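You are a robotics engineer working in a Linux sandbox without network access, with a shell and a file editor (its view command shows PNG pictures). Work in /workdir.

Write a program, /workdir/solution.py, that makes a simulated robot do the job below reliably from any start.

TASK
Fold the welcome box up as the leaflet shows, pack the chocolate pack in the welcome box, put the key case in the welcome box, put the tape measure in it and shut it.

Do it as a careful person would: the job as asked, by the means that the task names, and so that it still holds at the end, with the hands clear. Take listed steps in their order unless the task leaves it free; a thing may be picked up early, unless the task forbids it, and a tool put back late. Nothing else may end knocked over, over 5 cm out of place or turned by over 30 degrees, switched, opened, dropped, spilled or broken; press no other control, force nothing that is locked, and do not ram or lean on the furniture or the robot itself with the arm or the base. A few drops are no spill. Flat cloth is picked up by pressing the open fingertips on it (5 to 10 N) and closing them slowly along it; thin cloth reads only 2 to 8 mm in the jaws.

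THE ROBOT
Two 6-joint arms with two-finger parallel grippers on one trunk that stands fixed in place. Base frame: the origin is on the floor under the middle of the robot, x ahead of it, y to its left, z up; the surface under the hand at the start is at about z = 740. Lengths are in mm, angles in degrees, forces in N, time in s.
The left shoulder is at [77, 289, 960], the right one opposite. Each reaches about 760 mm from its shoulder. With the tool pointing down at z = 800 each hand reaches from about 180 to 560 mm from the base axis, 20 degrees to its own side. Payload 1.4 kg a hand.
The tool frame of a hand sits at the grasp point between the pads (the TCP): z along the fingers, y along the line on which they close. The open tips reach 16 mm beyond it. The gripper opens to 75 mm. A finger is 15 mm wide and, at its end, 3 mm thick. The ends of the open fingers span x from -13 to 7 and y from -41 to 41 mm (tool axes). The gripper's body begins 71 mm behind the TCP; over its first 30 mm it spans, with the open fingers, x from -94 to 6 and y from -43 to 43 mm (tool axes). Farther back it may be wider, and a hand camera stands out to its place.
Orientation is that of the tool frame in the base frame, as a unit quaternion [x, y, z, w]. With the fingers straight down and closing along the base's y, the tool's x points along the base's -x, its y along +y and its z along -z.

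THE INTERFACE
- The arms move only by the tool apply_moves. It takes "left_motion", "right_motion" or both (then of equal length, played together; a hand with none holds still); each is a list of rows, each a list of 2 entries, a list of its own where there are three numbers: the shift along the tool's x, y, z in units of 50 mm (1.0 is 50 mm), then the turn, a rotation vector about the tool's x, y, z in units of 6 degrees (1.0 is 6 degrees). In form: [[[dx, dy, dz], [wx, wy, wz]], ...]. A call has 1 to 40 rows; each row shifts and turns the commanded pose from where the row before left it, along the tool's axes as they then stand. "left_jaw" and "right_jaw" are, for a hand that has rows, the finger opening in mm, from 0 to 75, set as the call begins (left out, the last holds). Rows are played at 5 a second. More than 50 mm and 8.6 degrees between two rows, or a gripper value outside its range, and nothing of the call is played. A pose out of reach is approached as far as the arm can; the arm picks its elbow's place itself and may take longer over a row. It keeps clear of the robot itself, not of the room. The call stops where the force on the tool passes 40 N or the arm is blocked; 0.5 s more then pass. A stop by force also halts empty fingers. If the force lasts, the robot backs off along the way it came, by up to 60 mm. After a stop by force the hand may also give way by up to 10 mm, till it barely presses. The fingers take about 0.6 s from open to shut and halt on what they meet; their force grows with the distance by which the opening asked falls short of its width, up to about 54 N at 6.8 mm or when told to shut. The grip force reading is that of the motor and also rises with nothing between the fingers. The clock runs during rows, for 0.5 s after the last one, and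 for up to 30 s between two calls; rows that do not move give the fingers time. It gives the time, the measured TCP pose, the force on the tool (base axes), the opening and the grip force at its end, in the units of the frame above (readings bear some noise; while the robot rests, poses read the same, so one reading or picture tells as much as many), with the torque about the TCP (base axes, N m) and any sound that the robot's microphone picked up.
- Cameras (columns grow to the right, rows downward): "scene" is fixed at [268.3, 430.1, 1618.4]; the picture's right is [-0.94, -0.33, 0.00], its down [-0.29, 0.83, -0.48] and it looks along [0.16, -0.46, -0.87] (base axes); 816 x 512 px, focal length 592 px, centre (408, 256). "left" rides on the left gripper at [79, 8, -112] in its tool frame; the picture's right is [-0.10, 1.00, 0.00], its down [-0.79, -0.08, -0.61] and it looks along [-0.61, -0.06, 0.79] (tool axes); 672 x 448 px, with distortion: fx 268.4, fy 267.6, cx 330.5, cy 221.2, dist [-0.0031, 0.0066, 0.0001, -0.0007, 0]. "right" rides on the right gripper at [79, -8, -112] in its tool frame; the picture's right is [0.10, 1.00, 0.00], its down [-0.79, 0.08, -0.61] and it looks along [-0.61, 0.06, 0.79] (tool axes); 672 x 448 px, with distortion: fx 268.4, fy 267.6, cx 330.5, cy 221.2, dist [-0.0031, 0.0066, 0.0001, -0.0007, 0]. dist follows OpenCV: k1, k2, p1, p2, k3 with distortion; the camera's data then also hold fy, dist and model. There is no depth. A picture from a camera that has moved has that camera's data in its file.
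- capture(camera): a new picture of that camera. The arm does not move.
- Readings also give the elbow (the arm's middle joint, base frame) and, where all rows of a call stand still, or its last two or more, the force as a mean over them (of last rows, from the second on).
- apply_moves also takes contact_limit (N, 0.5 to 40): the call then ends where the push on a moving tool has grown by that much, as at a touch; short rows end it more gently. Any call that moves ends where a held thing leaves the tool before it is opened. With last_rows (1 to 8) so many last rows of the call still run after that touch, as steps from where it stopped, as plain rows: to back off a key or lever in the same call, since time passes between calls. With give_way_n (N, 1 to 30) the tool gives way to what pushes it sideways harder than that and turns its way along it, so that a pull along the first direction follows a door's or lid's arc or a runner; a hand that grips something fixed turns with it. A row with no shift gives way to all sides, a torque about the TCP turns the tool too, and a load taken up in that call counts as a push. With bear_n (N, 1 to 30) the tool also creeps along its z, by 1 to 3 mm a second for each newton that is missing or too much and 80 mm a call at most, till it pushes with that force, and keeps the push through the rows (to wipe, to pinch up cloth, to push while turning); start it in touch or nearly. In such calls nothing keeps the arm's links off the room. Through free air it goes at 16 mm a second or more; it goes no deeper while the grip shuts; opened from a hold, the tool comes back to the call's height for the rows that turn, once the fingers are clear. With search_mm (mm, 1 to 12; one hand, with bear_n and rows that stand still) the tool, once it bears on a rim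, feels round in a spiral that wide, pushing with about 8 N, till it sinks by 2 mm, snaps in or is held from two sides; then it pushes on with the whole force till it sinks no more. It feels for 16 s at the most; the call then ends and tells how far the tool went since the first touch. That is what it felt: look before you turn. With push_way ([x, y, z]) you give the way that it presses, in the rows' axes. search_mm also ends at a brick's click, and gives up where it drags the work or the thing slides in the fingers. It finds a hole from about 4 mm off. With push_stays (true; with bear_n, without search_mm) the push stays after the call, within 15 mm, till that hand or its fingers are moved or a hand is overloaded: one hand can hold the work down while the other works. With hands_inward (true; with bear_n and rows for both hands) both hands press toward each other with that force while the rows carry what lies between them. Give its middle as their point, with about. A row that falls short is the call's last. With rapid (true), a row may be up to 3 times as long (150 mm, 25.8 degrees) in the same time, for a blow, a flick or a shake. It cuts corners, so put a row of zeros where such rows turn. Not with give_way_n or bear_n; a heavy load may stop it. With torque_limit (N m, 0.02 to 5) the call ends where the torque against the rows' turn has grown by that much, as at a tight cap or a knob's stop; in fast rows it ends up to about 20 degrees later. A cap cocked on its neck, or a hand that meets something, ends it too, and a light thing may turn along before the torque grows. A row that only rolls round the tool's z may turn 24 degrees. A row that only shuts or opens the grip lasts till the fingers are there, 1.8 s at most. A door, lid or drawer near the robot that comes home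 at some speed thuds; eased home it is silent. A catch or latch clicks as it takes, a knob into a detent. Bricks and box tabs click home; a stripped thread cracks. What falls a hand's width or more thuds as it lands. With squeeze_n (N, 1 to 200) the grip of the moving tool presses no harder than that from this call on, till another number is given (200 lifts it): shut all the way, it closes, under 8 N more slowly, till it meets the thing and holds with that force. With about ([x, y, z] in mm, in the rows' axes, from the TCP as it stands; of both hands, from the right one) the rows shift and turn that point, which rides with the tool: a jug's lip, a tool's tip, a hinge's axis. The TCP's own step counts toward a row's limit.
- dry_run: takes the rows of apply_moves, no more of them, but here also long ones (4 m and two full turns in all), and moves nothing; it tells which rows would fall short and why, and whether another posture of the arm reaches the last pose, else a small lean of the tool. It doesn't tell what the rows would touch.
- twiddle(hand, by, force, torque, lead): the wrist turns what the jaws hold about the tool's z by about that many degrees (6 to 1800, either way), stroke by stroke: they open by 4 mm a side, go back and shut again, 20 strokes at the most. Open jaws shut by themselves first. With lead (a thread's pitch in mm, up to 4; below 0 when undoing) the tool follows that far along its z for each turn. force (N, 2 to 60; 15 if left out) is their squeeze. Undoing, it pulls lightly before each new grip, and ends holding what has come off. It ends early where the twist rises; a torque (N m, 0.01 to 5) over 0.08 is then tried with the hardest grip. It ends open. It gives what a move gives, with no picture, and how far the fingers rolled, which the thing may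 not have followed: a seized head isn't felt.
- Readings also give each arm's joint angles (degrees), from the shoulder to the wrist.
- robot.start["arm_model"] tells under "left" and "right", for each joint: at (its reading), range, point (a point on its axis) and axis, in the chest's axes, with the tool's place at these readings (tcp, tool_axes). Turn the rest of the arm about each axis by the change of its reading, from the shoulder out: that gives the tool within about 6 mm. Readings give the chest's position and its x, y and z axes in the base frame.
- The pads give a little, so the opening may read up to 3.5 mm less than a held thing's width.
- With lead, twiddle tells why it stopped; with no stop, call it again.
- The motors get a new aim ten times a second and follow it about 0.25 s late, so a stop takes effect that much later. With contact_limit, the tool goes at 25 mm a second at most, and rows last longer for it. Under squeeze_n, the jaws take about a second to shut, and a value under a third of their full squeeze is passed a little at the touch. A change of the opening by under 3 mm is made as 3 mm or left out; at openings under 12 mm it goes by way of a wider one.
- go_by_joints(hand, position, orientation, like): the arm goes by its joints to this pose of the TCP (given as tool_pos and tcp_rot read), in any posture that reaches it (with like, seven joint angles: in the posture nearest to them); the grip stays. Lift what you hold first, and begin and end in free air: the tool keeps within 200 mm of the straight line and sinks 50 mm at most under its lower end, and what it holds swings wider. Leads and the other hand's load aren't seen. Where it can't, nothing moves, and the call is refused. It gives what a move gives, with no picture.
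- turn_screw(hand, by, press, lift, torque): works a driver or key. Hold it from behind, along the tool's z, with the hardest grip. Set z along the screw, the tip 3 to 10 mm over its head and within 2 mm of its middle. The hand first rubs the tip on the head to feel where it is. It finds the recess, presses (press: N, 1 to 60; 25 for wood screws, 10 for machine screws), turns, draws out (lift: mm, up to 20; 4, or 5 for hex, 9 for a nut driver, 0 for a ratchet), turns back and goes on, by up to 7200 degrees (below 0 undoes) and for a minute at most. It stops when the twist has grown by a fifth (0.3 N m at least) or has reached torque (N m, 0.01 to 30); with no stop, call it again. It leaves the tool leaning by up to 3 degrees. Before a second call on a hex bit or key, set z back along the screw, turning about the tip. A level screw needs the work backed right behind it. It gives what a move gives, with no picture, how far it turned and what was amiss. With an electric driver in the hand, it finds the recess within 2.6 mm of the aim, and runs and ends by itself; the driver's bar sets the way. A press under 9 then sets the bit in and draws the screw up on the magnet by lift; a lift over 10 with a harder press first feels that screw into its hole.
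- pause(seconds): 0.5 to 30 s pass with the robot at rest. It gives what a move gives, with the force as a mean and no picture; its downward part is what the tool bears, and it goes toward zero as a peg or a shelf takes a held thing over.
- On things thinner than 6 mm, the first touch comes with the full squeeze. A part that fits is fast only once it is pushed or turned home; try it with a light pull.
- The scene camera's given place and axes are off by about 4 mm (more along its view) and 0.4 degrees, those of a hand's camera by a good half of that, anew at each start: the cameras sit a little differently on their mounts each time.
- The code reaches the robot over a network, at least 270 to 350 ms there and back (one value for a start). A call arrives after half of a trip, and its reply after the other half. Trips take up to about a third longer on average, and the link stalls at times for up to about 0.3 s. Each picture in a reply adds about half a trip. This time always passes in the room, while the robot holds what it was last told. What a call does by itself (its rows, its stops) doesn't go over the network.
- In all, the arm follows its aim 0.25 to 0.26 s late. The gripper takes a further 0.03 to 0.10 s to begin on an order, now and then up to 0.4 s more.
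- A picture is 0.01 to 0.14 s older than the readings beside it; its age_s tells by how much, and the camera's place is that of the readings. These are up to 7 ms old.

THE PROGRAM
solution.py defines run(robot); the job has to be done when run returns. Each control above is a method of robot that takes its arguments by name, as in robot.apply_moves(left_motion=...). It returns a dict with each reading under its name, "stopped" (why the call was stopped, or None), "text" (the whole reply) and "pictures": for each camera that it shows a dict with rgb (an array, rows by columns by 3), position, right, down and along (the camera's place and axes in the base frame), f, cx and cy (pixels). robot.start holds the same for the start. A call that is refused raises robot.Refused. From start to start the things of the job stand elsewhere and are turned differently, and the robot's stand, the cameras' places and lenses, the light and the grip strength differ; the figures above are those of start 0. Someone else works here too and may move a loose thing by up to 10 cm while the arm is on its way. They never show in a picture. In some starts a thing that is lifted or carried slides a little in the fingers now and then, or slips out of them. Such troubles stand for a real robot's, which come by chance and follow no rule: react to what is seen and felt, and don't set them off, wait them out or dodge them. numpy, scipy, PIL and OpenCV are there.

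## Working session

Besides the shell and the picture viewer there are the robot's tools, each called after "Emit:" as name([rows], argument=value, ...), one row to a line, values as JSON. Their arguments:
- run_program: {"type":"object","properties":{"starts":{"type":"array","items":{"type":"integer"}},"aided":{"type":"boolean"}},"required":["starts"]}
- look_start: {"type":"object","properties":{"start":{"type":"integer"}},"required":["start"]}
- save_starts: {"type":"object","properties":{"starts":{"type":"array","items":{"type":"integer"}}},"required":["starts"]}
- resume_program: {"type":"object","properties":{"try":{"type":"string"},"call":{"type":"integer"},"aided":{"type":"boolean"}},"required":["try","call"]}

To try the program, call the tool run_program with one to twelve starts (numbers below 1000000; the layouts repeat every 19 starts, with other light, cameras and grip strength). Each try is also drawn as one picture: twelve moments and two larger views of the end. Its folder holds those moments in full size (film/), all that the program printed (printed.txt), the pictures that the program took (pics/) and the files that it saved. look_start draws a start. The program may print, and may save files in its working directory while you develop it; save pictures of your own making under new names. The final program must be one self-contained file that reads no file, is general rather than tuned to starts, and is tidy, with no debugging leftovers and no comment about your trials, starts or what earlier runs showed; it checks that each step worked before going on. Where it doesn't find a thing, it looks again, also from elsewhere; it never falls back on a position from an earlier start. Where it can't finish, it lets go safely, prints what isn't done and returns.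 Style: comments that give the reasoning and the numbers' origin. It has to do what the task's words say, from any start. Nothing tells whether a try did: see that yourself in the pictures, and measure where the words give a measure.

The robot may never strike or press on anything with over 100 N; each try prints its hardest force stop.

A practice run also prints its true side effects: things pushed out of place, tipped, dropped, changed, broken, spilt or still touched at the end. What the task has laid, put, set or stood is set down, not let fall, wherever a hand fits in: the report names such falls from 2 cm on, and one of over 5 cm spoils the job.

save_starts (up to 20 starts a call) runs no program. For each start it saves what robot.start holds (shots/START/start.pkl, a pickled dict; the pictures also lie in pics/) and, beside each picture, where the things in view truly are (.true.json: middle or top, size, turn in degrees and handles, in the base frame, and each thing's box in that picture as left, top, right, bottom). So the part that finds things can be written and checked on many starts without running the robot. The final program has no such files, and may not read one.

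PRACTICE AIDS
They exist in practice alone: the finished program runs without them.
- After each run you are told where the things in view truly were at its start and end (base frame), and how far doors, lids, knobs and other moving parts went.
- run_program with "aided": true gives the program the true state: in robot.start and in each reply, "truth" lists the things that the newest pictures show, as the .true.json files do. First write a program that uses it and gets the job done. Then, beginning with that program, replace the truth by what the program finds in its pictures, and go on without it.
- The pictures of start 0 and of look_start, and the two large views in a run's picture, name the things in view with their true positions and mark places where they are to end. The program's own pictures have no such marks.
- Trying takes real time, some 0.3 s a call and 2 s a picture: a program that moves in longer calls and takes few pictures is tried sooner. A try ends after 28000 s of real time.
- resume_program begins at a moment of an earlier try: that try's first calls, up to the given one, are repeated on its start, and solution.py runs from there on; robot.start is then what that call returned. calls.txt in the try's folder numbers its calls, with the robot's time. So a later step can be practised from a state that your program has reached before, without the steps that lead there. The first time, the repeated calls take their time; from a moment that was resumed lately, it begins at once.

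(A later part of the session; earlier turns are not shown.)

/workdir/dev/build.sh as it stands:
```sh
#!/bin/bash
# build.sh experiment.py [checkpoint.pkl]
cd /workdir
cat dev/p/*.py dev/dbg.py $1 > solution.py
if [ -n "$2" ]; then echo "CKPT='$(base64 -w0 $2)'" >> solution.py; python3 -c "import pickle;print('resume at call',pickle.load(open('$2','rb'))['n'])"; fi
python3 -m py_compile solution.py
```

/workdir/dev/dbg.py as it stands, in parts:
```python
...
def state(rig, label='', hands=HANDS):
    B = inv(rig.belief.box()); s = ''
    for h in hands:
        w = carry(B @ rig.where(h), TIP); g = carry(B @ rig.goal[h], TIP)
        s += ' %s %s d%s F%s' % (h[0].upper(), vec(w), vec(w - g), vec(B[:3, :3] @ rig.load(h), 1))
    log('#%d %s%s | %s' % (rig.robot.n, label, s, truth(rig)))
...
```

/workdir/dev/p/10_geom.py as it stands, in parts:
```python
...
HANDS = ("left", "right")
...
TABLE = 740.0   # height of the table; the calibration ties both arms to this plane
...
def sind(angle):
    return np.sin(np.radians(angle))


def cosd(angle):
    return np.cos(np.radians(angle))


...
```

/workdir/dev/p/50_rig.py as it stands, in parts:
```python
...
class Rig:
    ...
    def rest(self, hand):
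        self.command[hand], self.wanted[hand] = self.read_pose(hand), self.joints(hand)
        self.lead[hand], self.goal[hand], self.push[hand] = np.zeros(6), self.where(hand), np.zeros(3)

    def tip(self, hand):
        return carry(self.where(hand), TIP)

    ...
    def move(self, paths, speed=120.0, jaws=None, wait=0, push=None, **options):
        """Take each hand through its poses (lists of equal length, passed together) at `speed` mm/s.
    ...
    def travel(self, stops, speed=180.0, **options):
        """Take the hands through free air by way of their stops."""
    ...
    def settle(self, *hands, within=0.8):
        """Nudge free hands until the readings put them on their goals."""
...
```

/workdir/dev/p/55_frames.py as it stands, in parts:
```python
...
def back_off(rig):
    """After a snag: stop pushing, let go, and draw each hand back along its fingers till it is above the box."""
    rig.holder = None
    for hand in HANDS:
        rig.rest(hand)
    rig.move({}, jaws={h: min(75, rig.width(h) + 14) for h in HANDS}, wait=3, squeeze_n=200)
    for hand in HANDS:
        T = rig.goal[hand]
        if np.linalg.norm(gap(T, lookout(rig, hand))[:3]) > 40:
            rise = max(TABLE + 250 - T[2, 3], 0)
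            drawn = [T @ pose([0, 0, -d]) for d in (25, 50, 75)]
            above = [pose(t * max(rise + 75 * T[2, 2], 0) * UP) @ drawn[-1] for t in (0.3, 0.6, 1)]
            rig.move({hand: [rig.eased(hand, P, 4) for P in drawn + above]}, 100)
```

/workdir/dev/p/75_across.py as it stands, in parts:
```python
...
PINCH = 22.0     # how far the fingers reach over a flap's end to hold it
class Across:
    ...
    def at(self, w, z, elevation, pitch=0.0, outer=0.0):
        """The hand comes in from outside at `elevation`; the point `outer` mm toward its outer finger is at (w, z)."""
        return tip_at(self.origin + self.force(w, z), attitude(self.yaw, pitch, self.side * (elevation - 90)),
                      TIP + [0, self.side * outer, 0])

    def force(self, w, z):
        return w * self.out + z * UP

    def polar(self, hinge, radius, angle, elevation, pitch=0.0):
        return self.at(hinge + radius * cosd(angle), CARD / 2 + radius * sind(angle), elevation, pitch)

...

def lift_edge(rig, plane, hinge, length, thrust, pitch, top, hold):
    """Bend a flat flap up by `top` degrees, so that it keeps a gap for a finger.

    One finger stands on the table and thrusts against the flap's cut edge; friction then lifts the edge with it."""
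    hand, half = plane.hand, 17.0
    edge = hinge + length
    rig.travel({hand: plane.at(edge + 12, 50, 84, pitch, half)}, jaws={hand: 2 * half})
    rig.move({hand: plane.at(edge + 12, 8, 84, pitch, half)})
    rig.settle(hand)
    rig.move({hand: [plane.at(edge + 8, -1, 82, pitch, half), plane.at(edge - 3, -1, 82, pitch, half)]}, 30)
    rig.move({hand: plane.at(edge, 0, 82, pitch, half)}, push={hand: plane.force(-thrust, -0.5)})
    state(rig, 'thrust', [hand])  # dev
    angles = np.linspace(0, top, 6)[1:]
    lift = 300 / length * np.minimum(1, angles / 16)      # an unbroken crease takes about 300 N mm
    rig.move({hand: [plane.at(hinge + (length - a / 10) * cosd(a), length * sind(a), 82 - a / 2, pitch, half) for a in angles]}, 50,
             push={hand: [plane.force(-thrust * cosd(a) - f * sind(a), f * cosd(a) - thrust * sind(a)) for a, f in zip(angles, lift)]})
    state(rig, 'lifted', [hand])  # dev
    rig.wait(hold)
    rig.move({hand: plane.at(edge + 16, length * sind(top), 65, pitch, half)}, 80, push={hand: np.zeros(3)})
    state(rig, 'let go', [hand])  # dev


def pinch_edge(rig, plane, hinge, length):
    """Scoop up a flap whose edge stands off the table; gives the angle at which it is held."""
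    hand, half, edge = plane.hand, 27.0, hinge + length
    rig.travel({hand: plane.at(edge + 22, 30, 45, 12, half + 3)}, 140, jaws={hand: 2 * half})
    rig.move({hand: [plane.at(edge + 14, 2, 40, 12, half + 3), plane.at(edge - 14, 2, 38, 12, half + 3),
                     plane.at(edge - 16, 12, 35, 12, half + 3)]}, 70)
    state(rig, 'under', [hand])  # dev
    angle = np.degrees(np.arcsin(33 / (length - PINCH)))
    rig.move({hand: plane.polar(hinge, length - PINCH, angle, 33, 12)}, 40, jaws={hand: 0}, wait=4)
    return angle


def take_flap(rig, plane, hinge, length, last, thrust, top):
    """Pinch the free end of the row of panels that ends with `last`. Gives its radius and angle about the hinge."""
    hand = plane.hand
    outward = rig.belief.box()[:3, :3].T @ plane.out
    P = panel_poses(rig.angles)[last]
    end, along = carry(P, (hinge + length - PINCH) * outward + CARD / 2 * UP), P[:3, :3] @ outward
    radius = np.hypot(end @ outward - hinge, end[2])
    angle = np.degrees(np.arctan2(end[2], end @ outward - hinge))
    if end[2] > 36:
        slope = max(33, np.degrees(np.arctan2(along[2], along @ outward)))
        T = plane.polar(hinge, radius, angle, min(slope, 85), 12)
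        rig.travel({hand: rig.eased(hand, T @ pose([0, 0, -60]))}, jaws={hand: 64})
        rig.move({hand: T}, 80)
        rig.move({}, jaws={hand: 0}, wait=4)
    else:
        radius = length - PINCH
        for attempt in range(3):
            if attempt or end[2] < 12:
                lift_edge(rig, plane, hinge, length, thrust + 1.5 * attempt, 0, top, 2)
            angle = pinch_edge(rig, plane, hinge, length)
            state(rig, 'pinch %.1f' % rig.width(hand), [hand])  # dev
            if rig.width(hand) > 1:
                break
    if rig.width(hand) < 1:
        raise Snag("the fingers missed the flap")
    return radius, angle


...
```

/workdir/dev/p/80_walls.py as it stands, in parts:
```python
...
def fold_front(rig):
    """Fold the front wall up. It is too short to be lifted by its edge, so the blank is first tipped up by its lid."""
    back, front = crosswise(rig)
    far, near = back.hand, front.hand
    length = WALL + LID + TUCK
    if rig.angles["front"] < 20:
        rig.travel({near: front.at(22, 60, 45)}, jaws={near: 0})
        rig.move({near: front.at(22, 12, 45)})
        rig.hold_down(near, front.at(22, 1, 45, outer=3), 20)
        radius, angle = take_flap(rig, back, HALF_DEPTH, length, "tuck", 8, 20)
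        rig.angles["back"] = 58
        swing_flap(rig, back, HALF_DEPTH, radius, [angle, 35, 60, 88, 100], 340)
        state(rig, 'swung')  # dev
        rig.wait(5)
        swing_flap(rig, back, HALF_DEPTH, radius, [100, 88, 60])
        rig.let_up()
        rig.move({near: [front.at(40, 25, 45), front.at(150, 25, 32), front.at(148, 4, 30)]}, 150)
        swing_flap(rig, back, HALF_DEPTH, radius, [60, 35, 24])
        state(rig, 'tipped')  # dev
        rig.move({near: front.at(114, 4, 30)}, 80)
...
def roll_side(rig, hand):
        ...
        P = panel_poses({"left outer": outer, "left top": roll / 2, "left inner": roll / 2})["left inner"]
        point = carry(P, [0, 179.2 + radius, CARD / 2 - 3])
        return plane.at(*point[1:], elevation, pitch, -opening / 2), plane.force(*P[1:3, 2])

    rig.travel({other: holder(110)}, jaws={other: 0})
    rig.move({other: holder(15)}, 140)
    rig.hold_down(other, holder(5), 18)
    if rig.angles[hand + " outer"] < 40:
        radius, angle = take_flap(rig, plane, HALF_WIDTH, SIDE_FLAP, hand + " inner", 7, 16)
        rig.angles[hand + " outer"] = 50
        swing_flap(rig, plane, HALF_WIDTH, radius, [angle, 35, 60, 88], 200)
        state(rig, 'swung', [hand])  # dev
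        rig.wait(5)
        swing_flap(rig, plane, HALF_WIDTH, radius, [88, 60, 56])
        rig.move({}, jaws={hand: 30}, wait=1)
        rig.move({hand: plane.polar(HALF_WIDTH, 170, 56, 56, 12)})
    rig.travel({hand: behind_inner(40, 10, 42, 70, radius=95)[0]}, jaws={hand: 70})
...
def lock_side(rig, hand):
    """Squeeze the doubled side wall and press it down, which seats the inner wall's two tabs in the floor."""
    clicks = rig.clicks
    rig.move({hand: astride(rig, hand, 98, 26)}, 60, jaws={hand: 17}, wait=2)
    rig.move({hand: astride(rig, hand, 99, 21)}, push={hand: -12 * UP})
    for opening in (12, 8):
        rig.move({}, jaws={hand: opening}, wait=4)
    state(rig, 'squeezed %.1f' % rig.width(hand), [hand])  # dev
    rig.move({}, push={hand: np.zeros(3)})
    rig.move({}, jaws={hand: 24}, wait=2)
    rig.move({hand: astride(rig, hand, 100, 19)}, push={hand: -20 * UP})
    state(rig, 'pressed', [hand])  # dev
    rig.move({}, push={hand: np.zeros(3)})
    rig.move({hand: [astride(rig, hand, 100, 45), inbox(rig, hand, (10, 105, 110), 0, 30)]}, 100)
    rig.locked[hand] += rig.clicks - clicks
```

```bash
cd /workdir; time python3 dev/dry.py -c 2 | cut -c1-220
```

```text
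2
  aside chocolate pack [ 313. -299.   97.] [ 300.  -428.     1.9]
tight joints: {}
('swing_blank', 860, 'r') tip/Router=6 tip/Rtop=8
('swing_blank', 860, 'l') tip/Louter=8
('swing_blank', 871, 'r') tip/Rback ear=0 tip/Router=0
('swing_blank', 871, 'l') tip/Lfront ear=0 tip/Louter=5 finger/table=3 finger/Lfront ear=0 finger/Louter=4
('fold_front', 1046, 'l') finger/floor=6
('lift_edge', 951, 'r') tip/tuck=5 tip/Rinner=5
('lift_edge', 953, 'r') tip/tuck=0 tip/Rinner=0
('pinch_edge', 970, 'r') tip/tuck=0 tip/Rinner=0
('swing_flap', 1010, 'r') tip/tuck=0 finger/tuck=0 tip/Rinner=5 finger/Rinner=3
('fold_front', 1053, 'l') finger/table=-49 finger/front=0 plate/table=-15 plate/front=0 finger/floor=0
('fold_front', 1054, 'l') finger/table=5 plate/table=5
('fold_front', 1057, 'l') tip/front=0 finger/table=7 finger/front=5
('fold_front', 1070, 'r') finger/floor=7
('overbend', 1035, 'l') finger/front=0 tip/front=0
('overbend', 1035, '-') hands/gap=34
('fold_front', 1074, 'r') finger/table=-36 finger/floor=0 finger/back=0 plate/back=0 plate/lid=0 motor/back=3 motor/lid=0
('fold_back', 1088, 'l') tip/front=0 finger/front=0
('overbend', 1035, 'r') finger/back=0 finger/lid=0 plate/lid=0 motor/lid=0 motor/tuck=0 camera/Rwing=0 stalk/lid=0 stalk/Rwing=0 j5/lid=7 j5/tuck=0 j4/tuck=0 fore/tuck=4 camera/lid=5 stalk/tuck=8 tip/back=0 plate/tuck=3 
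('fold_back', 1100, 'l') tip/front=0 finger/front=0
('shift_box', 895, 'l') tip/front=0 finger/front=0
('shift_box', 899, 'l') tip/front=0 finger/front=0
('fold_ears', 1122, 'r') finger/floor=7 plate/front=8
('fold_ears', 1138, 'l') finger/Lback ear=0 tip/Lback ear=0 finger/Lfront ear=0 j5/Lwing=4 tip/Lfront ear=0 plate/Lwing=6
('fold_ears', 1132, 'l') tip/Lfront ear=2 finger/Lfront ear=0
('fold_ears', 1139, 'r') finger/table=-32 finger/floor=0 finger/front=0 plate/front=0 plate/Rfront ear=3 motor/front=2
('fold_ears', 1122, 'l') finger/floor=7 plate/front=8
('fold_ears', 1138, 'r') finger/Rback ear=0 tip/Rback ear=0 finger/Rfront ear=0 j5/Rwing=5 tip/Rfront ear=0 plate/Rwing=6
('fold_ears', 1132, 'r') tip/Rfront ear=2 finger/Rfront ear=0
('fold_ears', 1139, 'l') finger/table=-32 finger/floor=0 finger/front=0 plate/front=0 plate/Lfront ear=1 motor/front=1
('roll_side', 1160, 'r') finger/Rfront ear=7
('roll_side', 1161, 'r') finger/Rfront ear=4 plate/Rfront ear=1
('lift_edge', 951, 'l') tip/Linner=5
('lift_edge', 953, 'l') tip/Linner=0
('pinch_edge', 970, 'l') tip/Linner=0
('swing_flap', 1010, 'l') tip/Linner=5 finger/Linner=3
('roll_side', 1169, 'l') tip/Linner=2 finger/Linner=1
('roll_side', 1170, 'l') tip/Linner=0
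('roll_side', 1183, 'l') tip/Lfront ear=7 tip/Lback ear=5 tip/Louter=1 finger/Lfront ear=6 finger/Lback ear=5 finger/Louter=1 finger/Ltop=2 plate/Ltop=8 tip/Linner=8 finger/Linner=8
('lock_side', 1198, 'l') tip/Lback ear=6 tip/Louter=3 tip/Linner=4 finger/Lfront ear=6 finger/Lback ear=6 finger/Louter=3 finger/Ltop=5 finger/Linner=4 plate/Louter=6 plate/Ltop=4 plate/Linner=6
('lock_side', 1203, 'l') tip/Louter=1 finger/table=-8 finger/floor=4 finger/front=0 finger/Lfront ear=0 finger/Louter=0 finger/Ltop=0 finger/Linner=0 plate/front=0 plate/Lfront ear=0 plate/Louter=0 plate/Ltop=0 plate/Lin
('lock_side', 1204, 'l') tip/Lback ear=8 tip/Linner=6 finger/Lfront ear=8 finger/Lback ear=8 finger/Ltop=7 finger/Linner=6 plate/Lfront ear=2 plate/Louter=0 plate/Ltop=0 plate/Linner=1
('lock_side', 1207, 'l') finger/table=-36 finger/floor=0 finger/front=0 finger/Lfront ear=0 finger/Louter=0 finger/Linner=0 plate/front=0 plate/Lfront ear=0 plate/Louter=0 plate/Ltop=0 plate/Linner=0 motor/front=4 motor/
('lock_side', 1208, 'l') tip/Louter=6 finger/Louter=6 finger/Ltop=7 tip/Linner=8 finger/Linner=8
('roll_side', 1185, 'r') finger/table=-26 finger/floor=0 finger/front=0 finger/Rfront ear=0 finger/Router=0 plate/front=0 plate/Rfront ear=0 plate/Rback ear=5
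('roll_side', 1186, '-') hands/gap=29
('roll_side', 1160, 'l') finger/Lfront ear=7 finger/Ltop=4 finger/Linner=3 plate/Louter=5 plate/Ltop=4 plate/Linner=6
('roll_side', 1161, 'l') finger/Lfront ear=4 finger/Ltop=2 finger/Linner=1 plate/Lfront ear=1 plate/Louter=0 plate/Ltop=0 plate/Linner=0 finger/Louter=7
('roll_side', 1169, 'r') tip/Rinner=2 finger/Rinner=1
('roll_side', 1170, 'r') tip/Rinner=0
('roll_side', 1183, 'r') tip/Rfront ear=7 tip/Rback ear=5 tip/Router=1 finger/Rfront ear=6 finger/Rback ear=5 finger/Router=1 finger/Rtop=2 plate/Rtop=8 tip/Rinner=8 finger/Rinner=8
('lock_side', 1198, 'r') tip/Rback ear=6 tip/Router=3 tip/Rinner=4 finger/Rfront ear=6 finger/Rback ear=6 finger/Router=3 finger/Rtop=5 finger/Rinner=4 plate/Router=6 plate/Rtop=4 plate/Rinner=6
('lock_side', 1203, 'r') tip/Router=1 finger/table=-8 finger/floor=4 finger/front=0 finger/Rfront ear=0 finger/Router=0 finger/Rtop=0 finger/Rinner=0 plate/front=0 plate/Rfront ear=0 plate/Router=0 plate/Rtop=0 plate/Rin
('lock_side', 1204, 'r') tip/Rback ear=8 tip/Rinner=6 finger/Rfront ear=8 finger/Rback ear=8 finger/Rtop=7 finger/Rinner=6 plate/Rfront ear=2 plate/Router=0 plate/Rtop=0 plate/Rinner=1
('lock_side', 1207, 'r') finger/table=-36 finger/floor=0 finger/front=0 finger/Rfront ear=0 finger/Router=0 finger/Rinner=0 plate/front=0 plate/Rfront ear=0 plate/Router=0 plate/Rtop=0 plate/Rinner=0 motor/front=5 motor/
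('lock_side', 1208, 'r') tip/Router=6 finger/Router=6 finger/Rtop=7 tip/Rinner=8 finger/Rinner=8
('roll_side', 1185, 'l') finger/table=-26 finger/floor=0 finger/front=0 finger/Lfront ear=0 finger/Louter=0 finger/Linner=0 plate/front=0 plate/Lfront ear=0 plate/Lback ear=5 plate/Louter=0 plate/Ltop=0 plate/Linner=0 fi
('swing_wings', 1448, 'r') tip/Rwing=2 finger/Rwing=0
('swing_wings', 1448, 'l') tip/Lwing=2 finger/Lwing=0
('swing_wings', 1449, 'r') tip/Rwing=6 finger/Rwing=7
('swing_wings', 1449, 'l') tip/Lwing=6 finger/Lwing=7
('swing_wings', 1454, '-') hands/gap=1
('swing_wings', 1456, '-') hands/gap=0
('swing_wings', 1459, 'r') finger/Rwing=0 tip/Rwing=2
('swing_wings', 1459, 'l') finger/Lwing=0 tip/Lwing=2
('swing_wings', 1460, 'r') tip/Rwing=1 finger/Rwing=0
('swing_wings', 1460, 'l') tip/Lwing=1 finger/Lwing=0
('swing_wings', 1461, 'r') tip/Rwing=0 finger/Rwing=0
('swing_wings', 1461, 'l') tip/Lwing=0 finger/Lwing=0
('clamp_wings', 1477, 'r') tip/Rwing=0 finger/Rwing=0 tip/lid=0 finger/lid=0 finger/tuck=0 plate/tuck=6
('clamp_wings', 1477, 'l') tip/Lwing=0 finger/Lwing=0 tip/lid=0 finger/lid=0 finger/tuck=0 plate/tuck=6
('clamp_wings', 1481, 'r') tip/lid=0 finger/lid=0 finger/tuck=0 finger/Rwing=0 plate/tuck=5
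('clamp_wings', 1481, 'l') tip/lid=0 finger/lid=0 finger/tuck=0 finger/Lwing=0 plate/tuck=5
('clamp_wings', 1482, 'r') tip/lid=3 finger/lid=0 finger/tuck=0 finger/Rwing=0 plate/tuck=6
('clamp_wings', 1482, 'l') tip/lid=3 finger/lid=0 finger/tuck=0 finger/Lwing=0 plate/tuck=6
('clamp_wings', 1485, 'r') tip/lid=2 finger/lid=0 finger/tuck=0 finger/Rwing=0 plate/tuck=6
('clamp_wings', 1485, 'l') tip/lid=2 finger/lid=0 finger/tuck=0 finger/Lwing=0 plate/tuck=6
('clamp_wings', 1486, 'r') tip/lid=5 tip/Rwing=1 finger/lid=2 finger/tuck=4 finger/Rwing=0
('clamp_wings', 1486, 'l') tip/lid=5 tip/Lwing=1 finger/lid=2 finger/tuck=4 finger/Lwing=0
('crease_tuck', 1502, 'l') tip/tuck=2 finger/tuck=1
('crease_tuck', 1503, 'r') tip/front=0 finger/front=0
('crease_tuck', 1509, 'l') tip/tuck=2 finger/tuck=1 tip/lid=1 finger/Lwing=3
('crease_tuck', 1509, '-') hands/gap=29
('crease_tuck', 1512, 'l') tip/tuck=0 finger/tuck=2
('crease_tuck', 1513, 'r') tip/front=8 finger/front=7 j5/tuck=4
('crease_tuck', 1513, 'l') tip/tuck=0 finger/tuck=0
('crease_tuck', 1514, 'r') tip/front=3
('crease_tuck', 1514, 'l') tip/tuck=6
('shut_lid', 1550, 'r') tip/back=0 tip/lid=0 finger/back=0 finger/lid=0
('shut_lid', 1551, '-') hands/gap=20
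('shut_lid', 1557, '-') hands/gap=10
('shut_lid', 1560, 'r') tip/back=0 tip/lid=0 finger/back=0 finger/lid=0
('shut_lid', 1565, 'l') tip/tuck=4 finger/lid=0 finger/tuck=0 finger/Lwing=1 tip/lid=0
('shut_lid', 1566, 'r') tip/back=2 tip/lid=3 finger/lid=8
real	1m20.932s
user	1m21.020s
sys	0m0.062s
```

Emit:
run_program(starts=[2], aided=true)

```text
start 2: the program ran to its end; ended at 370 s after 184 calls; force stops 2, the hardest at 45 N; side effects: none; picture: runs/055_start2/film.png
truly, at the start (base frame, mm): welcome box middle [370.0, 42.0, 741.0], turned -98.0 degrees; chocolate pack middle [313.0, -299.0, 748.0], turned 97.0 degrees; welcome box inside top [373.0, 42.0, 743.0], turned -98.0 degrees; key case middle [379.0, 376.0, 748.0], turned -167.0 degrees; tape measure middle [575.0, 325.0, 748.0], turned -155.0 degrees; welcome box left wall top middle [394.0, 216.0, 741.0], turned to 0.0 degrees (shut 90.0, open 0.0); welcome box left inner wall middle [399.0, 253.0, 741.0], turned to 0.0 degrees (shut 90.0, open 0.0); welcome box left outer wall middle [389.0, 179.0, 741.0], turned to -0.0 degrees (shut 90.0, open 0.0); welcome box left front ear middle [296.0, 180.0, 741.0], turned to -0.0 degrees (shut 90.0, open 0.0); welcome box left back ear middle [478.0, 155.0, 741.0], turned to 0.0 degrees (shut 90.0, open 0.0); welcome box right front ear middle [261.0, -70.0, 741.0], turned to -0.0 degrees (shut 90.0, open 0.0); welcome box right outer wall middle [350.0, -95.0, 741.0], turned to -0.0 degrees (shut 90.0, open 0.0); welcome box right wall top middle [345.0, -132.0, 741.0], turned to 0.0 degrees (shut 90.0, open 0.0); welcome box right inner wall middle [340.0, -169.0, 741.0], turned to 0.0 degrees (shut 90.0, open 0.0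); welcome box front wall middle [277.0, 55.0, 741.0], turned to 0.0 degrees (shut 90.0, open 0.0); welcome box left lid wing middle [570.0, 133.0, 741.0], turned to 0.0 degrees (shut 90.0, open 0.0)
truly, at the end (base frame, mm): welcome box middle [359.0, 104.0, 742.0], turned -179.0 degrees; chocolate pack middle [298.0, -421.0, 748.0], turned 2.0 degrees; welcome box inside top [360.0, 100.0, 743.0], turned -179.0 degrees; key case middle [379.0, 376.0, 748.0], turned -167.0 degrees; tape measure middle [575.0, 325.0, 748.0], turned -155.0 degrees; welcome box tuck flap middle [366.0, -170.0, 742.0], turned to -0.0 degrees (shut 90.0, open 0.0); welcome box lid middle [364.0, -82.0, 742.0], turned to 0.0 degrees (shut 90.0, open 0.0); welcome box right lid wing middle [246.0, -85.0, 742.0], turned to 0.1 degrees (shut 90.0, open 0.0); welcome box front wall middle [357.0, 197.0, 742.0], turned to 0.1 degrees (shut 90.0, open 0.0); welcome box back wall middle [362.0, 10.0, 742.0], turned to -0.0 degrees (shut 90.0, open 0.0); welcome box left lid wing middle [482.0, -79.0, 742.0], turned to 0.1 degrees (shut 90.0, open 0.0); welcome box right back ear middle [235.0, 8.0, 742.0], turned to 0.0 degrees (shut 90.0, open 0.0); welcome box right front ear middle [231.0, 193.0, 742.0], turned to 0.0 degrees (shut 90.0, open 0.0); welcome box left front ear middle [484.0, 199.0, 742.0], turned to 0.0 degrees (shut 90.0, open 0.0); welcome box left back ear middle [488.0, 15.0, 742.0], turned to 0.1 degrees (shut 90.0, open 0.0); welcome box right outer wall middle [222.0, 100.0, 742.0], turned to 0.0 degrees (shut 90.0, open 0.0)
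truly, parts that move: welcome box left wall top turns from 90 (shut) to 0 (open) degrees: 0 at the start, 0 to 0.2 on the way, 0.1 at the end; welcome box left inner wall turns from 90 (shut) to 0 (open) degrees: 0 at the start, 0 to 0 on the way, 0 at the end; welcome box left outer wall turns from 90 (shut) to 0 (open) degrees: -0 at the start, -0 to 0.1 on the way, 0 at the end; welcome box left front ear turns from 90 (shut) to 0 (open) degrees: -0 at the start, -0 to -0 on the way, 0 at the end; welcome box left back ear turns from 90 (shut) to 0 (open) degrees: 0 at the start, 0 to 0.1 on the way, 0.1 at the end; welcome box right front ear turns from 90 (shut) to 0 (open) degrees: -0 at the start, -0 to -0 on the way, 0 at the end; welcome box right outer wall turns from 90 (shut) to 0 (open) degrees: -0 at the start, -0 to 0.1 on the way, 0 at the end; welcome box right wall top turns from 90 (shut) to 0 (open) degrees: 0 at the start, 0 to 0.1 on the way, 0 at the end
folding the front wall: the fingers missed the flap; trying again
folding the front wall: stopped in row 4 (left hand): the force on the tool passed its limit at 45 N (the readings are from after the stop); the commanded pose is now the measured one; trying again
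folding the front wall: the fingers missed the flap; trying again
folding the front wall: stopped in row 5 (left hand): the force on the tool passed its limit at 42 N (the readings are from after the stop); the commanded pose is now the measured one; trying again
gave up folding the front wall
```

```bash
cd /workdir; cut -c1-200 runs/055_start2/log.txt | grep -v "^\(left\|right\) [0-9]" | head -70
```

```text
[370.  40.  -9.] 0.5982952813095772 203 [368.3  35.4  -7.9]
left camera shift [-0.1  1.1  0.1]
right camera shift [ 0.7  2.3 -1.6]
gauge [-1.4 -3.7 -0.1]
>> moving the chocolate pack aside
#46 grip 49.8 7.2 R (-13,-346,2) d(-4,0,-2) F(-0.0,-0.1,2.0) |  box 370,42,741 y-8 t0
#52 down R (-5,-471,2) d(-3,1,0) F(0.2,0.0,-0.6) |  box 370,42,741 y-8 t0
>> turning the blank
#60 in L (-68,161,-1) d(-6,10,-1) F(0.4,-2.0,-2.6) R (62,-163,-1) d(0,-12,-1) F(-0.7,1.6,-2.7) |  box 369,44,742 y-8 t0
#61 there L (-65,158,2) d(-6,2,-0) F(0.8,-0.3,-3.1) R (65,-158,-1) d(13,-7,-1) F(-1.4,0.3,-2.3) |  box 397,2,742 y-86 t0
#65 inspected |  box 398,2,742 y-86 t0
>> folding the front wall
#76 thrust R (285,0,4) d(-3,0,2) F(-7.4,0.3,-0.5) |  box 398,2,741 y-86 t0
#77 lifted R (269,-1,90) d(-3,-1,1) F(-6.9,0.5,0.6) | B=9 lid=13 tuck=6 box 398,2,741 y-86 t0
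#79 let go R (311,-1,90) d(6,-1,-1) F(-1.1,0.7,0.1) | tuck=1 box 398,2,741 y-86 t0
#81 under R (275,1,37) d(3,1,0) F(-1.6,0.0,-0.8) |  box 398,2,741 y-86 t0
#82 pinch 0.0 R (280,0,35) d(0,0,0) F(0.3,0.6,0.1) |  box 398,2,741 y-86 t0
#88 thrust R (285,-1,4) d(-3,-1,2) F(-8.8,0.4,0.5) |  box 398,2,741 y-86 t0
#89 lifted R (269,-2,91) d(-3,-2,1) F(-8.3,0.3,-0.0) | B=9 lid=14 tuck=7 box 398,2,741 y-86 t0
#91 let go R (307,-1,91) d(2,-1,-0) F(0.3,0.5,2.4) |  box 398,2,741 y-86 t0
#93 under R (275,1,36) d(4,1,-0) F(-1.9,0.4,-1.2) |  box 398,2,741 y-86 t0
#94 pinch 0.0 R (280,0,34) d(0,0,-0) F(-0.0,0.2,-0.1) |  box 398,2,741 y-86 t0
#101 thrust R (283,-2,3) d(-4,-2,1) F(-10.3,0.2,-0.8) |  box 398,2,741 y-86 t0
#102 lifted R (268,-3,89) d(-4,-3,0) F(-9.6,0.6,-0.5) | B=8 lid=14 tuck=8 box 398,2,741 y-86 t0
#104 let go R (309,0,90) d(4,0,-1) F(-0.2,0.8,1.6) | tuck=1 box 398,2,741 y-86 t0
#106 under R (277,2,35) d(6,2,-2) F(-1.7,0.4,-0.2) |  box 398,2,741 y-86 t0
#107 pinch 0.0 R (280,1,33) d(0,1,-1) F(0.7,0.1,0.5) |  box 398,2,741 y-86 t0
SNAG the fingers missed the flap
#113 inspected |  box 374,61,742 y-88 t0
>> folding the front wall
   #117 STOPPED stopped in row 4 (left hand): the force on the tool passed its limit at 45 N (the readings are from after the stop); the commanded pose is now the measured one
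SNAG stopped in row 4 (left hand): the force on the tool passed its limit at 45 N (the readings are from after the stop); the commanded pose is now the measured one
#125 inspected |  box 375,58,742 y-86 t0
>> folding the front wall
#134 thrust R (286,-2,3) d(-2,-2,1) F(-7.4,0.3,1.0) |  box 376,57,741 y-87 t0
#135 lifted R (270,-3,90) d(-1,-3,1) F(-7.4,0.5,-0.7) | B=9 lid=13 tuck=6 box 376,57,741 y-87 t0
#137 let go R (310,0,89) d(5,0,-2) F(-0.7,0.7,1.5) | tuck=1 box 376,57,741 y-87 t0
#139 under R (276,1,37) d(5,1,0) F(-1.6,1.1,0.0) |  box 376,57,741 y-87 t0
#140 pinch 0.0 R (280,-1,34) d(0,-1,-0) F(0.4,0.2,0.6) |  box 376,57,741 y-87 t0
#147 thrust R (285,-2,2) d(-2,-2,-1) F(-8.5,0.5,3.6) |  box 376,57,741 y-87 t0
#148 lifted R (270,-2,89) d(-2,-2,-0) F(-8.0,0.6,1.7) | B=8 lid=14 tuck=7 box 376,57,741 y-87 t0
#150 let go R (306,0,90) d(1,0,-1) F(0.5,0.2,1.9) |  box 376,57,741 y-87 t0
#152 under R (275,2,39) d(4,2,2) F(-2.2,0.5,-1.1) |  box 376,57,741 y-87 t0
#153 pinch 0.0 R (280,0,34) d(0,0,-0) F(0.6,-0.2,0.8) |  box 376,57,741 y-87 t0
#160 thrust R (285,-1,2) d(-3,-1,-0) F(-10.0,0.2,1.9) |  box 376,57,741 y-87 t0
#161 lifted R (269,-1,89) d(-3,-1,-0) F(-9.2,0.5,0.9) | B=8 lid=15 tuck=8 box 376,57,741 y-87 t0
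#163 let go R (306,0,89) d(1,0,-2) F(0.8,0.6,3.2) | tuck=1 box 376,57,741 y-87 t0
#165 under R (276,2,38) d(5,2,1) F(-2.0,0.7,-0.5) |  box 376,57,741 y-86 t0
#166 pinch 0.0 R (280,0,34) d(0,0,-0) F(0.5,0.4,0.4) |  box 376,57,741 y-86 t0
SNAG the fingers missed the flap
#172 inspected |  box 359,106,742 y-89 t0
>> folding the front wall
   #176 STOPPED stopped in row 5 (left hand): the force on the tool passed its limit at 42 N (the readings are from after the stop); the commanded pose is now the measured one
SNAG stopped in row 5 (left hand): the force on the tool passed its limit at 42 N (the readings are from after the stop); the commanded pose is now the measured one
#184 inspected |  box 359,104,742 y-89 t0
GAVE UP GiveUp('folding the front wall')
end  box 359,104,742 y-89 t0 t 368.5
```

View /workdir/runs/055_start2/film.png

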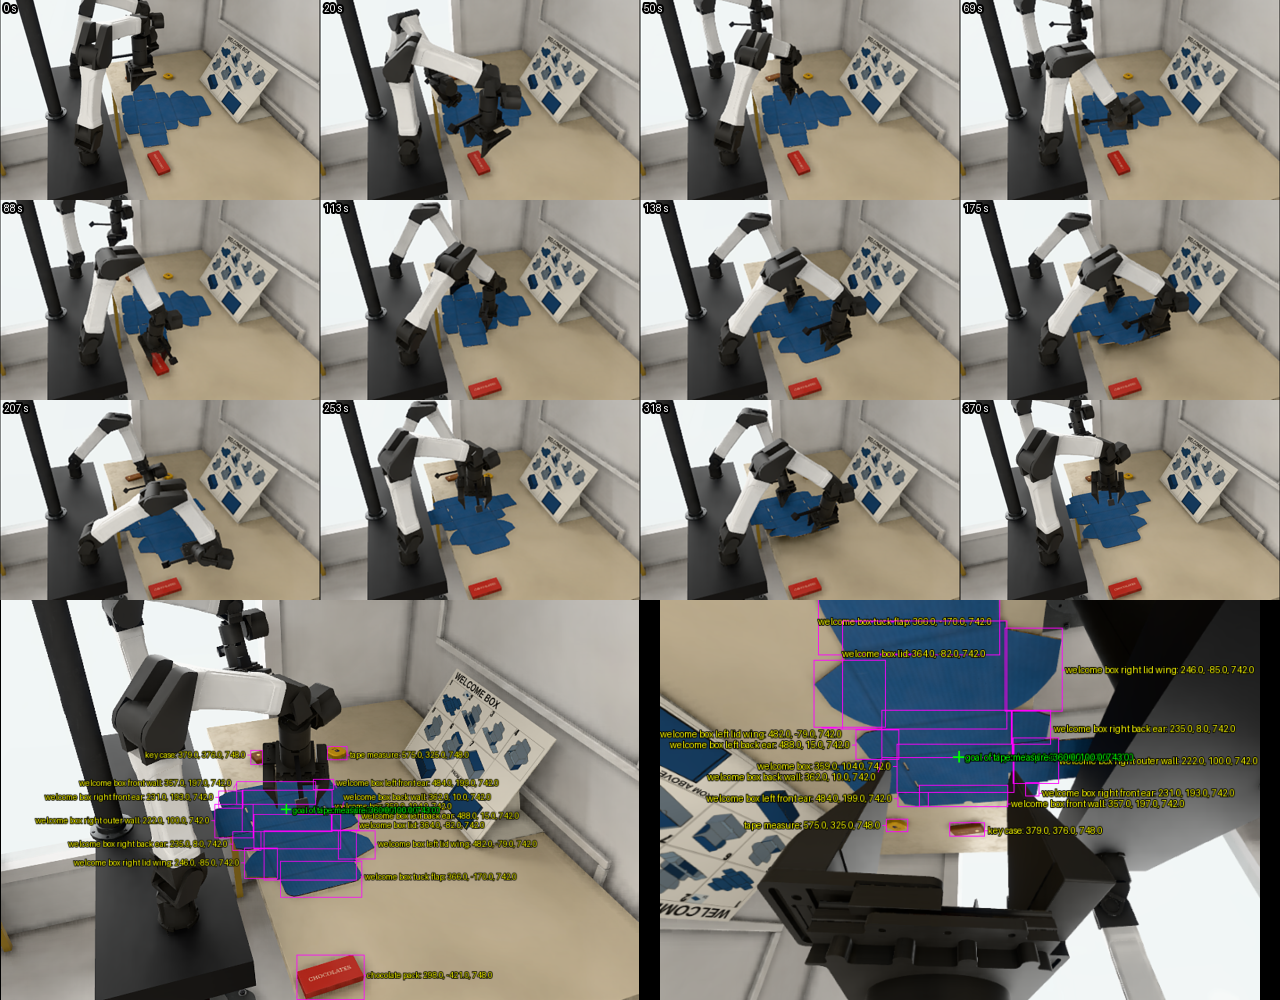

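```bash
cd /workdir; cut -c1-200 runs/028_start2/log.txt | head -16; cut -c1-200 runs/029_start2/log.txt | head -24
```

```text
#51 hold L (-23,1,-0) d(-3,1,-3) F(0.4,0.1,-19.1) R (291,-1,1) d(0,-1,0) F(0.0,-0.3,-0.4) |  box 400,63,741 y-86 t0
#53 pre L (-22,0,0) d(-2,0,-3) F(4.2,0.0,-19.4) R (280,-1,2) d(-5,-1,0) F(-6.9,0.2,0.5) |  box 400,63,741 y-86 t0
#54 t28 L (-22,0,0) d(-2,0,-3) F(4.3,0.0,-19.5) R (248,-2,123) d(-6,-2,1) F(-5.7,0.5,0.4) | B=12 lid=21 tuck=7 box 400,63,741 y-86 t0
#55 rel L (-23,1,0) d(-2,1,-3) F(0.5,-0.2,-19.7) R (306,-3,18) d(-1,-3,-2) F(0.3,0.1,0.4) | lid=4 box 400,63,741 y-86 t0
#56 under L (-23,0,0) d(-2,0,-3) F(0.4,-0.3,-19.6) R (272,1,39) d(3,1,-3) F(-0.3,-0.0,0.8) | B=2 lid=8 box 400,63,741 y-86 t0
#57 pinch w=2.0 L (-22,1,0) d(-2,1,-3) F(0.3,-0.2,-19.6) R (269,2,58) d(-7,2,3) F(3.5,-2.0,0.3) | B=6 lid=11 tuck=12 box 400,63,741 y-86 t0
#58 t30 L (-22,1,0) d(-2,1,-3) F(0.4,-0.2,-19.7) R (251,1,108) d(-2,1,-6) F(3.9,-1.5,4.2) | B=20 lid=11 tuck=1 box 400,62,742 y-86 t1
#59 t60 L (-22,1,1) d(-1,1,-3) F(0.2,-0.2,-19.7) R (175,0,189) d(4,0,-6) F(0.0,-0.3,5.0) | F=1 B=49 lid=12 tuck=-5 box 400,61,743 y-86 t1
#60 t85 L (-21,1,1) d(-1,1,-3) F(0.1,-0.5,-19.8) R (86,0,220) d(8,0,-5) F(-2.0,-0.2,5.9) | F=1 B=77 lid=10 tuck=-12 box 400,61,742 y-86 t1
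#61 back L (-20,1,0) d(0,1,-3) F(-0.6,-0.4,-19.4) R (209,0,162) d(0,0,-5) F(1.2,-0.9,2.0) | F=1 B=43 lid=7 tuck=-1 box 400,60,741 y-86 t0
#63 rel L (-20,1,-0) d(0,1,-3) F(-0.7,-0.4,-19.4) R (251,-1,197) d(1,-1,-1) F(-0.3,0.1,-0.2) | F=1 B=30 lid=6 box 400,60,741 y-86 t0
== checkpoint b50 call 63 t 123.3
#64 behind L (-20,1,-0) d(0,1,-3) F(-0.5,-0.4,-19.4) R (124,-2,31) d(-1,-2,1) F(1.3,-0.7,0.3) | F=1 B=36 lid=6 box 400,60,741 y-86 t0
#65 t55 L (-20,1,-0) d(0,1,-3) F(-0.5,-0.4,-19.4) R (98,-2,39) d(4,-2,-5) F(-1.2,0.1,0.7) | F=1 B=47 lid=6 box 400,60,741 y-86 t0
#66 t80 L (-19,1,0) d(1,1,-3) F(1.9,-0.4,-19.1) R (64,-2,64) d(-9,-2,9) F(-2.8,-0.2,0.4) | F=1 B=87 lid=6 box 400,60,741 y-86 t0
#67 t100 L (-20,1,0) d(1,1,-3) F(2.0,-0.4,-19.2) R (44,-3,62) d(-10,-3,6) F(-2.9,0.2,-1.0) | F=1 B=106 lid=6 box 400,60,741 y-86 t0
#80 above L (-126,27,13) d(0,-3,-1) F(-0.2,0.1,0.9) R (22,30,13) d(0,0,1) F(-0.1,0.2,-0.1) | F=1 B=74 Lbe=-5 Rbe=-5 box 405,66,741 y-86 t0
#82 hold L (-126,28,3) d(-2,-2,-0) F(0.7,-0.2,-1.4) R (25,27,-3) d(3,-3,-4) F(0.2,-0.1,-20.9) | F=1 B=72 Lbe=-5 Rbe=-5 box 405,66,741 y-86 t0
#84 pre L (-117,30,4) d(0,0,1) F(11.1,0.0,-0.6) R (20,26,-2) d(-2,-4,-3) F(-4.4,-0.0,-19.5) | F=1 B=72 Lbe=-5 Rbe=-5 box 405,66,741 y-86 t0
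#85 t15 L (-116,30,19) d(-1,0,-3) F(10.6,0.3,3.4) R (21,26,-2) d(-1,-4,-3) F(-4.5,0.0,-19.5) | F=12 B=72 Lbe=-5 Rbe=-5 box 405,66,741 y-86 t0
#86 t25 L (-116,30,25) d(-4,0,-10) F(10.8,-0.3,2.1) R (21,26,-2) d(-1,-4,-3) F(-4.5,0.0,-19.5) | F=17 B=72 Lbe=-5 Rbe=-5 box 405,66,741 y-86 t0
#87 t30 L (-115,30,29) d(-6,0,-12) F(10.8,-0.4,1.7) R (21,26,-2) d(-1,-4,-3) F(-4.5,0.0,-19.5) | F=19 B=72 Lbe=-5 Rbe=-5 box 405,66,741 y-86 t0
#89 rel L (-142,31,11) d(-2,1,7) F(2.5,1.2,-2.7) R (25,25,-4) d(3,-5,-5) F(0.5,-0.2,-20.5) | F=3 B=72 Lbe=-5 Rbe=-5 box 405,66,741 y-86 t0
== checkpoint flift call 89 t 165.7
#91 under L (-126,32,1) d(-11,2,-2) F(6.0,0.1,-2.8) R (26,25,-4) d(4,-5,-5) F(0.5,-0.3,-20.3) | F=7 B=72 Lbe=-5 Rbe=-5 box 405,65,741 y-86 t0
#92 t40 L (-110,32,39) d(-6,2,4) F(6.7,0.3,0.7) R (23,26,-3) d(1,-4,-4) F(-0.8,0.1,-19.9) | F=40 B=72 Lbe=-5 Rbe=-5 box 405,65,741 y-86 t0
#93 t75 L (-78,31,56) d(-1,1,2) F(5.2,-0.4,-0.2) R (23,26,-2) d(1,-4,-3) F(-1.6,0.2,-20.2) | F=76 B=72 Lbe=-5 Rbe=-5 box 405,65,741 y-86 t0
#94 t100 L (-52,31,57) d(2,1,1) F(3.9,-0.2,-1.0) R (23,26,-2) d(1,-4,-3) F(-1.7,0.2,-20.2) | F=102 B=72 Lbe=-5 Rbe=-5 box 405,65,741 y-86 t0
#95 t125 L (-31,31,48) d(0,1,-1) F(3.6,-0.5,-2.7) R (23,26,-2) d(1,-4,-3) F(-1.2,-0.0,-20.2) | F=125 B=72 Lbe=-5 Rbe=-5 box 405,65,741 y-86 t0
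#96 t140 L (-23,31,40) d(-3,1,1) F(4.3,0.1,-4.2) R (23,26,-2) d(1,-4,-3) F(-1.0,0.1,-20.5) | F=136 B=72 Lfe=-2 Lbe=-5 Rfe=-2 Rbe=-5 box 405,65,741 y-86 t0
#97 t150 L (-20,31,38) d(-6,1,5) F(6.1,0.3,-7.5) R (24,25,-3) d(2,-5,-4) F(-0.6,0.1,-20.2) | F=140 B=72 Lfe=-9 Lbe=-5 Rfe=-9 Rbe=-5 box 405,65,741 y-86 t0
#98 t160 L (-18,31,34) d(-9,1,10) F(7.4,0.4,-10.9) R (25,25,-3) d(3,-5,-4) F(-0.3,-0.2,-20.4) | F=144 B=72 Lfe=-18 Lbe=-5 Rfe=-18 Rbe=-5 box 405,65,741 y-86 t0
#100 x L (-18,31,34) d(-9,1,10) F(7.4,0.4,-10.9) R (25,25,-3) d(3,-5,-4) F(-0.3,-0.2,-20.4) | F=144 B=72 Lfe=-20 Lbe=-5 Rfe=-20 Rbe=-5 box 405,65,741 y-86 t0
#102 done L (-82,31,52) d(0,1,1) F(0.1,0.3,0.0) R (25,26,-3) d(3,-4,-4) F(0.2,-0.0,-20.9) | F=81 B=72 Lfe=-7 Lbe=-5 Rfe=-7 Rbe=-5 box 405,65,741 y-86 t0
== checkpoint f call 102 t 184.9
```

```bash
cd /workdir; python3 - <<'E'
p='dev/p/75_across.py'; s=open(p).read()
a=s.index('def lift_edge'); b=s.index('def pinch_edge')
s=s[:a]+'''def lift_edge(rig, plane, hinge, length, thrust, top):
    """Get a flap that lies flat between the fingers, `top` degrees up.

    One finger stands on the table and thrusts against the flap's cut edge, and friction lifts the edge with it.
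    When the hand is then laid flatter, the edge slides up that finger into the jaws."""
    hand, half = plane.hand, 17.0
    edge = hinge + length

    def on_edge(angle, elevation, pitch=0.0, deeper=0.0):
        return plane.at(hinge + (length - angle / 10 - deeper) * cosd(angle), (length - 1.3 * deeper) * sind(angle), elevation, pitch, half)

    def push(angle, thrust):
        lift = 300 / length * min(1, angle / 16)      # an unbroken crease takes about 300 N mm
        return plane.force(-thrust * cosd(angle) - lift * sind(angle), lift * cosd(angle) - thrust * sind(angle))

    rig.travel({hand: plane.at(edge + 12, 50, 84, 0, half)}, jaws={hand: 2 * half})
    rig.move({hand: plane.at(edge + 12, 8, 84, 0, half)})
    rig.settle(hand)
    rig.move({hand: [plane.at(edge + 8, -1, 82, 0, half), plane.at(edge - 3, -1, 82, 0, half)]}, 30)
    rig.move({hand: on_edge(0, 82)}, push={hand: plane.force(-thrust, -0.5)})
    state(rig, 'thrust', [hand])  # dev
    angles = np.linspace(0, top, 6)[1:]
    rig.move({hand: [on_edge(a, 82 - a / 2) for a in angles]}, 50, push={hand: [push(a, thrust) for a in angles]})
    state(rig, 'lifted', [hand])  # dev
    rig.move({hand: [on_edge(top, 55, 6), on_edge(top, 42, 12, 10), on_edge(top, 38, 12, PINCH)]}, 70,
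             push={hand: [push(top, t) for t in (0.7 * thrust, 0.4 * thrust, 0)]})
    state(rig, 'scooped', [hand])  # dev
    rig.move({hand: plane.polar(hinge, length - PINCH, top, 36, 12)}, 40, jaws={hand: 0}, wait=3)
    return top


'''+s[b:]
s=s.replace('''    rig.travel({hand: plane.at(edge + 22, 30, 45, 12, half + 3)}, 140, jaws={hand: 2 * half})
''','''    rig.move({}, push={hand: np.zeros(3)})
    rig.travel({hand: [plane.at(edge + 22, max(40, rig.tip(hand)[2] - TABLE), 45, 12), plane.at(edge + 22, 20, 45, 12, half + 3)]},
               140, jaws={hand: 2 * half})
''')
s=s.replace('''        for attempt in range(3):
            if attempt or end[2] < 12:
                lift_edge(rig, plane, hinge, length, thrust + 1.5 * attempt, 0, top, 2)
            angle = pinch_edge(rig, plane, hinge, length)
''','''        # A lift that slips may still have bent the flap enough to be scooped up, so the two ways take turns.
        for attempt in range(int(end[2] > 12), 4):
            if attempt % 2:
                angle = pinch_edge(rig, plane, hinge, length)
            else:
                angle = lift_edge(rig, plane, hinge, length, thrust + attempt, top + 2 * attempt)
''')
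s=s.replace('''    rig.travel({hand: plane.at(edge + 12, 50, 84, 0, half)}, jaws={hand: 2 * half})
''','''    rig.travel({hand: plane.at(edge + 14, 50, 84, 0, half)}, jaws={hand: 2 * half})
''')
open(p,'w').write(s)
p='dev/p/80_walls.py'; s=open(p).read()
s=s.replace('length, "tuck", 8, 20)','length, "tuck", 8, 24)').replace('hand + " inner", 7, 16)','hand + " inner", 7, 18)')
s=s.replace("[angle, 35, 60, 88, 100], 340","[angle, 38, 60, 88, 100], 340")
open(p,'w').write(s)
p='dev/p/55_frames.py'; s=open(p).read()
s=s.replace('''    for hand in HANDS:
        rig.rest(hand)
    rig.move({}, jaws=''','''    rig.move({}, push=dict.fromkeys(HANDS, np.zeros(3)))
    rig.move({}, jaws=''')
open(p,'w').write(s)
E
ls runs/055_start2/*.pkl; dev/build.sh dev/stub.py runs/055_start2/ck_065.pkl
```

```text
runs/055_start2/ck_038.pkl
runs/055_start2/ck_054.pkl
runs/055_start2/ck_065.pkl
runs/055_start2/ck_113.pkl
runs/055_start2/ck_125.pkl
runs/055_start2/ck_172.pkl
runs/055_start2/d040_item.pkl
runs/055_start2/d065_box.pkl
runs/055_start2/d113_box.pkl
runs/055_start2/d125_box.pkl
runs/055_start2/d172_box.pkl
runs/055_start2/d184_box.pkl
resume at call 65
```

Emit:
resume_program(try="055_start2", call=65, aided=true)

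```text
start 2: the program ran to its end; ended at 441 s after 104 calls; force stops 0; side effects: none; picture: runs/056_start2/film.png
truly, at the start (base frame, mm): welcome box middle [370.0, 42.0, 741.0], turned -98.0 degrees; chocolate pack middle [313.0, -299.0, 748.0], turned 97.0 degrees; welcome box inside top [373.0, 42.0, 743.0], turned -98.0 degrees; key case middle [379.0, 376.0, 748.0], turned -167.0 degrees; tape measure middle [575.0, 325.0, 748.0], turned -155.0 degrees; welcome box left wall top middle [394.0, 216.0, 741.0], turned to 0.0 degrees (shut 90.0, open 0.0); welcome box left inner wall middle [399.0, 253.0, 741.0], turned to 0.0 degrees (shut 90.0, open 0.0); welcome box left outer wall middle [389.0, 179.0, 741.0], turned to -0.0 degrees (shut 90.0, open 0.0); welcome box left front ear middle [296.0, 180.0, 741.0], turned to -0.0 degrees (shut 90.0, open 0.0); welcome box left back ear middle [478.0, 155.0, 741.0], turned to 0.0 degrees (shut 90.0, open 0.0); welcome box right front ear middle [261.0, -70.0, 741.0], turned to -0.0 degrees (shut 90.0, open 0.0); welcome box right outer wall middle [350.0, -95.0, 741.0], turned to -0.0 degrees (shut 90.0, open 0.0); welcome box right wall top middle [345.0, -132.0, 741.0], turned to 0.0 degrees (shut 90.0, open 0.0); welcome box right inner wall middle [340.0, -169.0, 741.0], turned to 0.0 degrees (shut 90.0, open 0.0); welcome box front wall middle [277.0, 55.0, 741.0], turned to 0.0 degrees (shut 90.0, open 0.0); welcome box left lid wing middle [570.0, 133.0, 741.0], turned to 0.0 degrees (shut 90.0, open 0.0)
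truly, at the end (base frame, mm): welcome box middle [400.0, 34.0, 741.0], turned -173.0 degrees; chocolate pack middle [298.0, -421.0, 748.0], turned 2.0 degrees; key case middle [379.0, 376.0, 748.0], turned -167.0 degrees; tape measure middle [575.0, 325.0, 748.0], turned -155.0 degrees; welcome box tuck flap middle [424.0, -162.0, 906.0], turned to -0.2 degrees (shut 90.0, open 0.0); welcome box right lid wing middle [300.0, -122.0, 837.0], turned to 0.0 degrees (shut 90.0, open 0.0); welcome box lid middle [417.0, -107.0, 837.0], turned to 4.8 degrees (shut 90.0, open 0.0); welcome box left lid wing middle [534.0, -93.0, 837.0], turned to 0.0 degrees (shut 90.0, open 0.0); welcome box right back ear middle [284.0, -63.0, 766.0], turned to 0.2 degrees (shut 90.0, open 0.0); welcome box front wall middle [392.0, 95.0, 776.0], turned to 84.9 degrees (shut 90.0, open 0.0); welcome box back wall middle [410.0, -48.0, 767.0], turned to 46.7 degrees (shut 90.0, open 0.0); welcome box right front ear middle [266.0, 84.0, 774.0], turned to -10.3 degrees (shut 90.0, open 0.0); welcome box left front ear middle [516.0, 115.0, 774.0], turned to -10.3 degrees (shut 90.0, open 0.0); welcome box left back ear middle [535.0, -32.0, 766.0], turned to -0.3 degrees (shut 90.0, open 0.0); welcome box right outer wall middle [263.0, 17.0, 742.0], turned to 0.6 degrees (shut 90.0, open 0.0); welcome box right wall top middle [225.0, 12.0, 742.0], turned to -1.5 degrees (shut 90.0, open 0.0)
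truly, parts that move: welcome box left wall top turns from 90 (shut) to 0 (open) degrees: 0 at the start, 0 to 0.2 on the way, 0.2 at the end; welcome box left inner wall turns from 90 (shut) to 0 (open) degrees: 0 at the start, 0 to 0 on the way, 0 at the end; welcome box left outer wall turns from 90 (shut) to 0 (open) degrees: -0 at the start, -0 to 2.2 on the way, 0.6 at the end; welcome box left front ear turns from 90 (shut) to 0 (open) degrees: -0 at the start, -24.1 to 0.2 on the way, -10.3 at the end; welcome box left back ear turns from 90 (shut) to 0 (open) degrees: 0 at the start, -1.4 to 0 on the way, -0.3 at the end; welcome box right front ear turns from 90 (shut) to 0 (open) degrees: -0 at the start, -24.1 to -0 on the way, -10.3 at the end; welcome box right outer wall turns from 90 (shut) to 0 (open) degrees: -0 at the start, -0 to 2.2 on the way, 0.6 at the end; welcome box right wall top turns from 90 (shut) to 0 (open) degrees: 0 at the start, -1.7 to 0.1 on the way, -1.5 at the end
gave up folding the back wall
```

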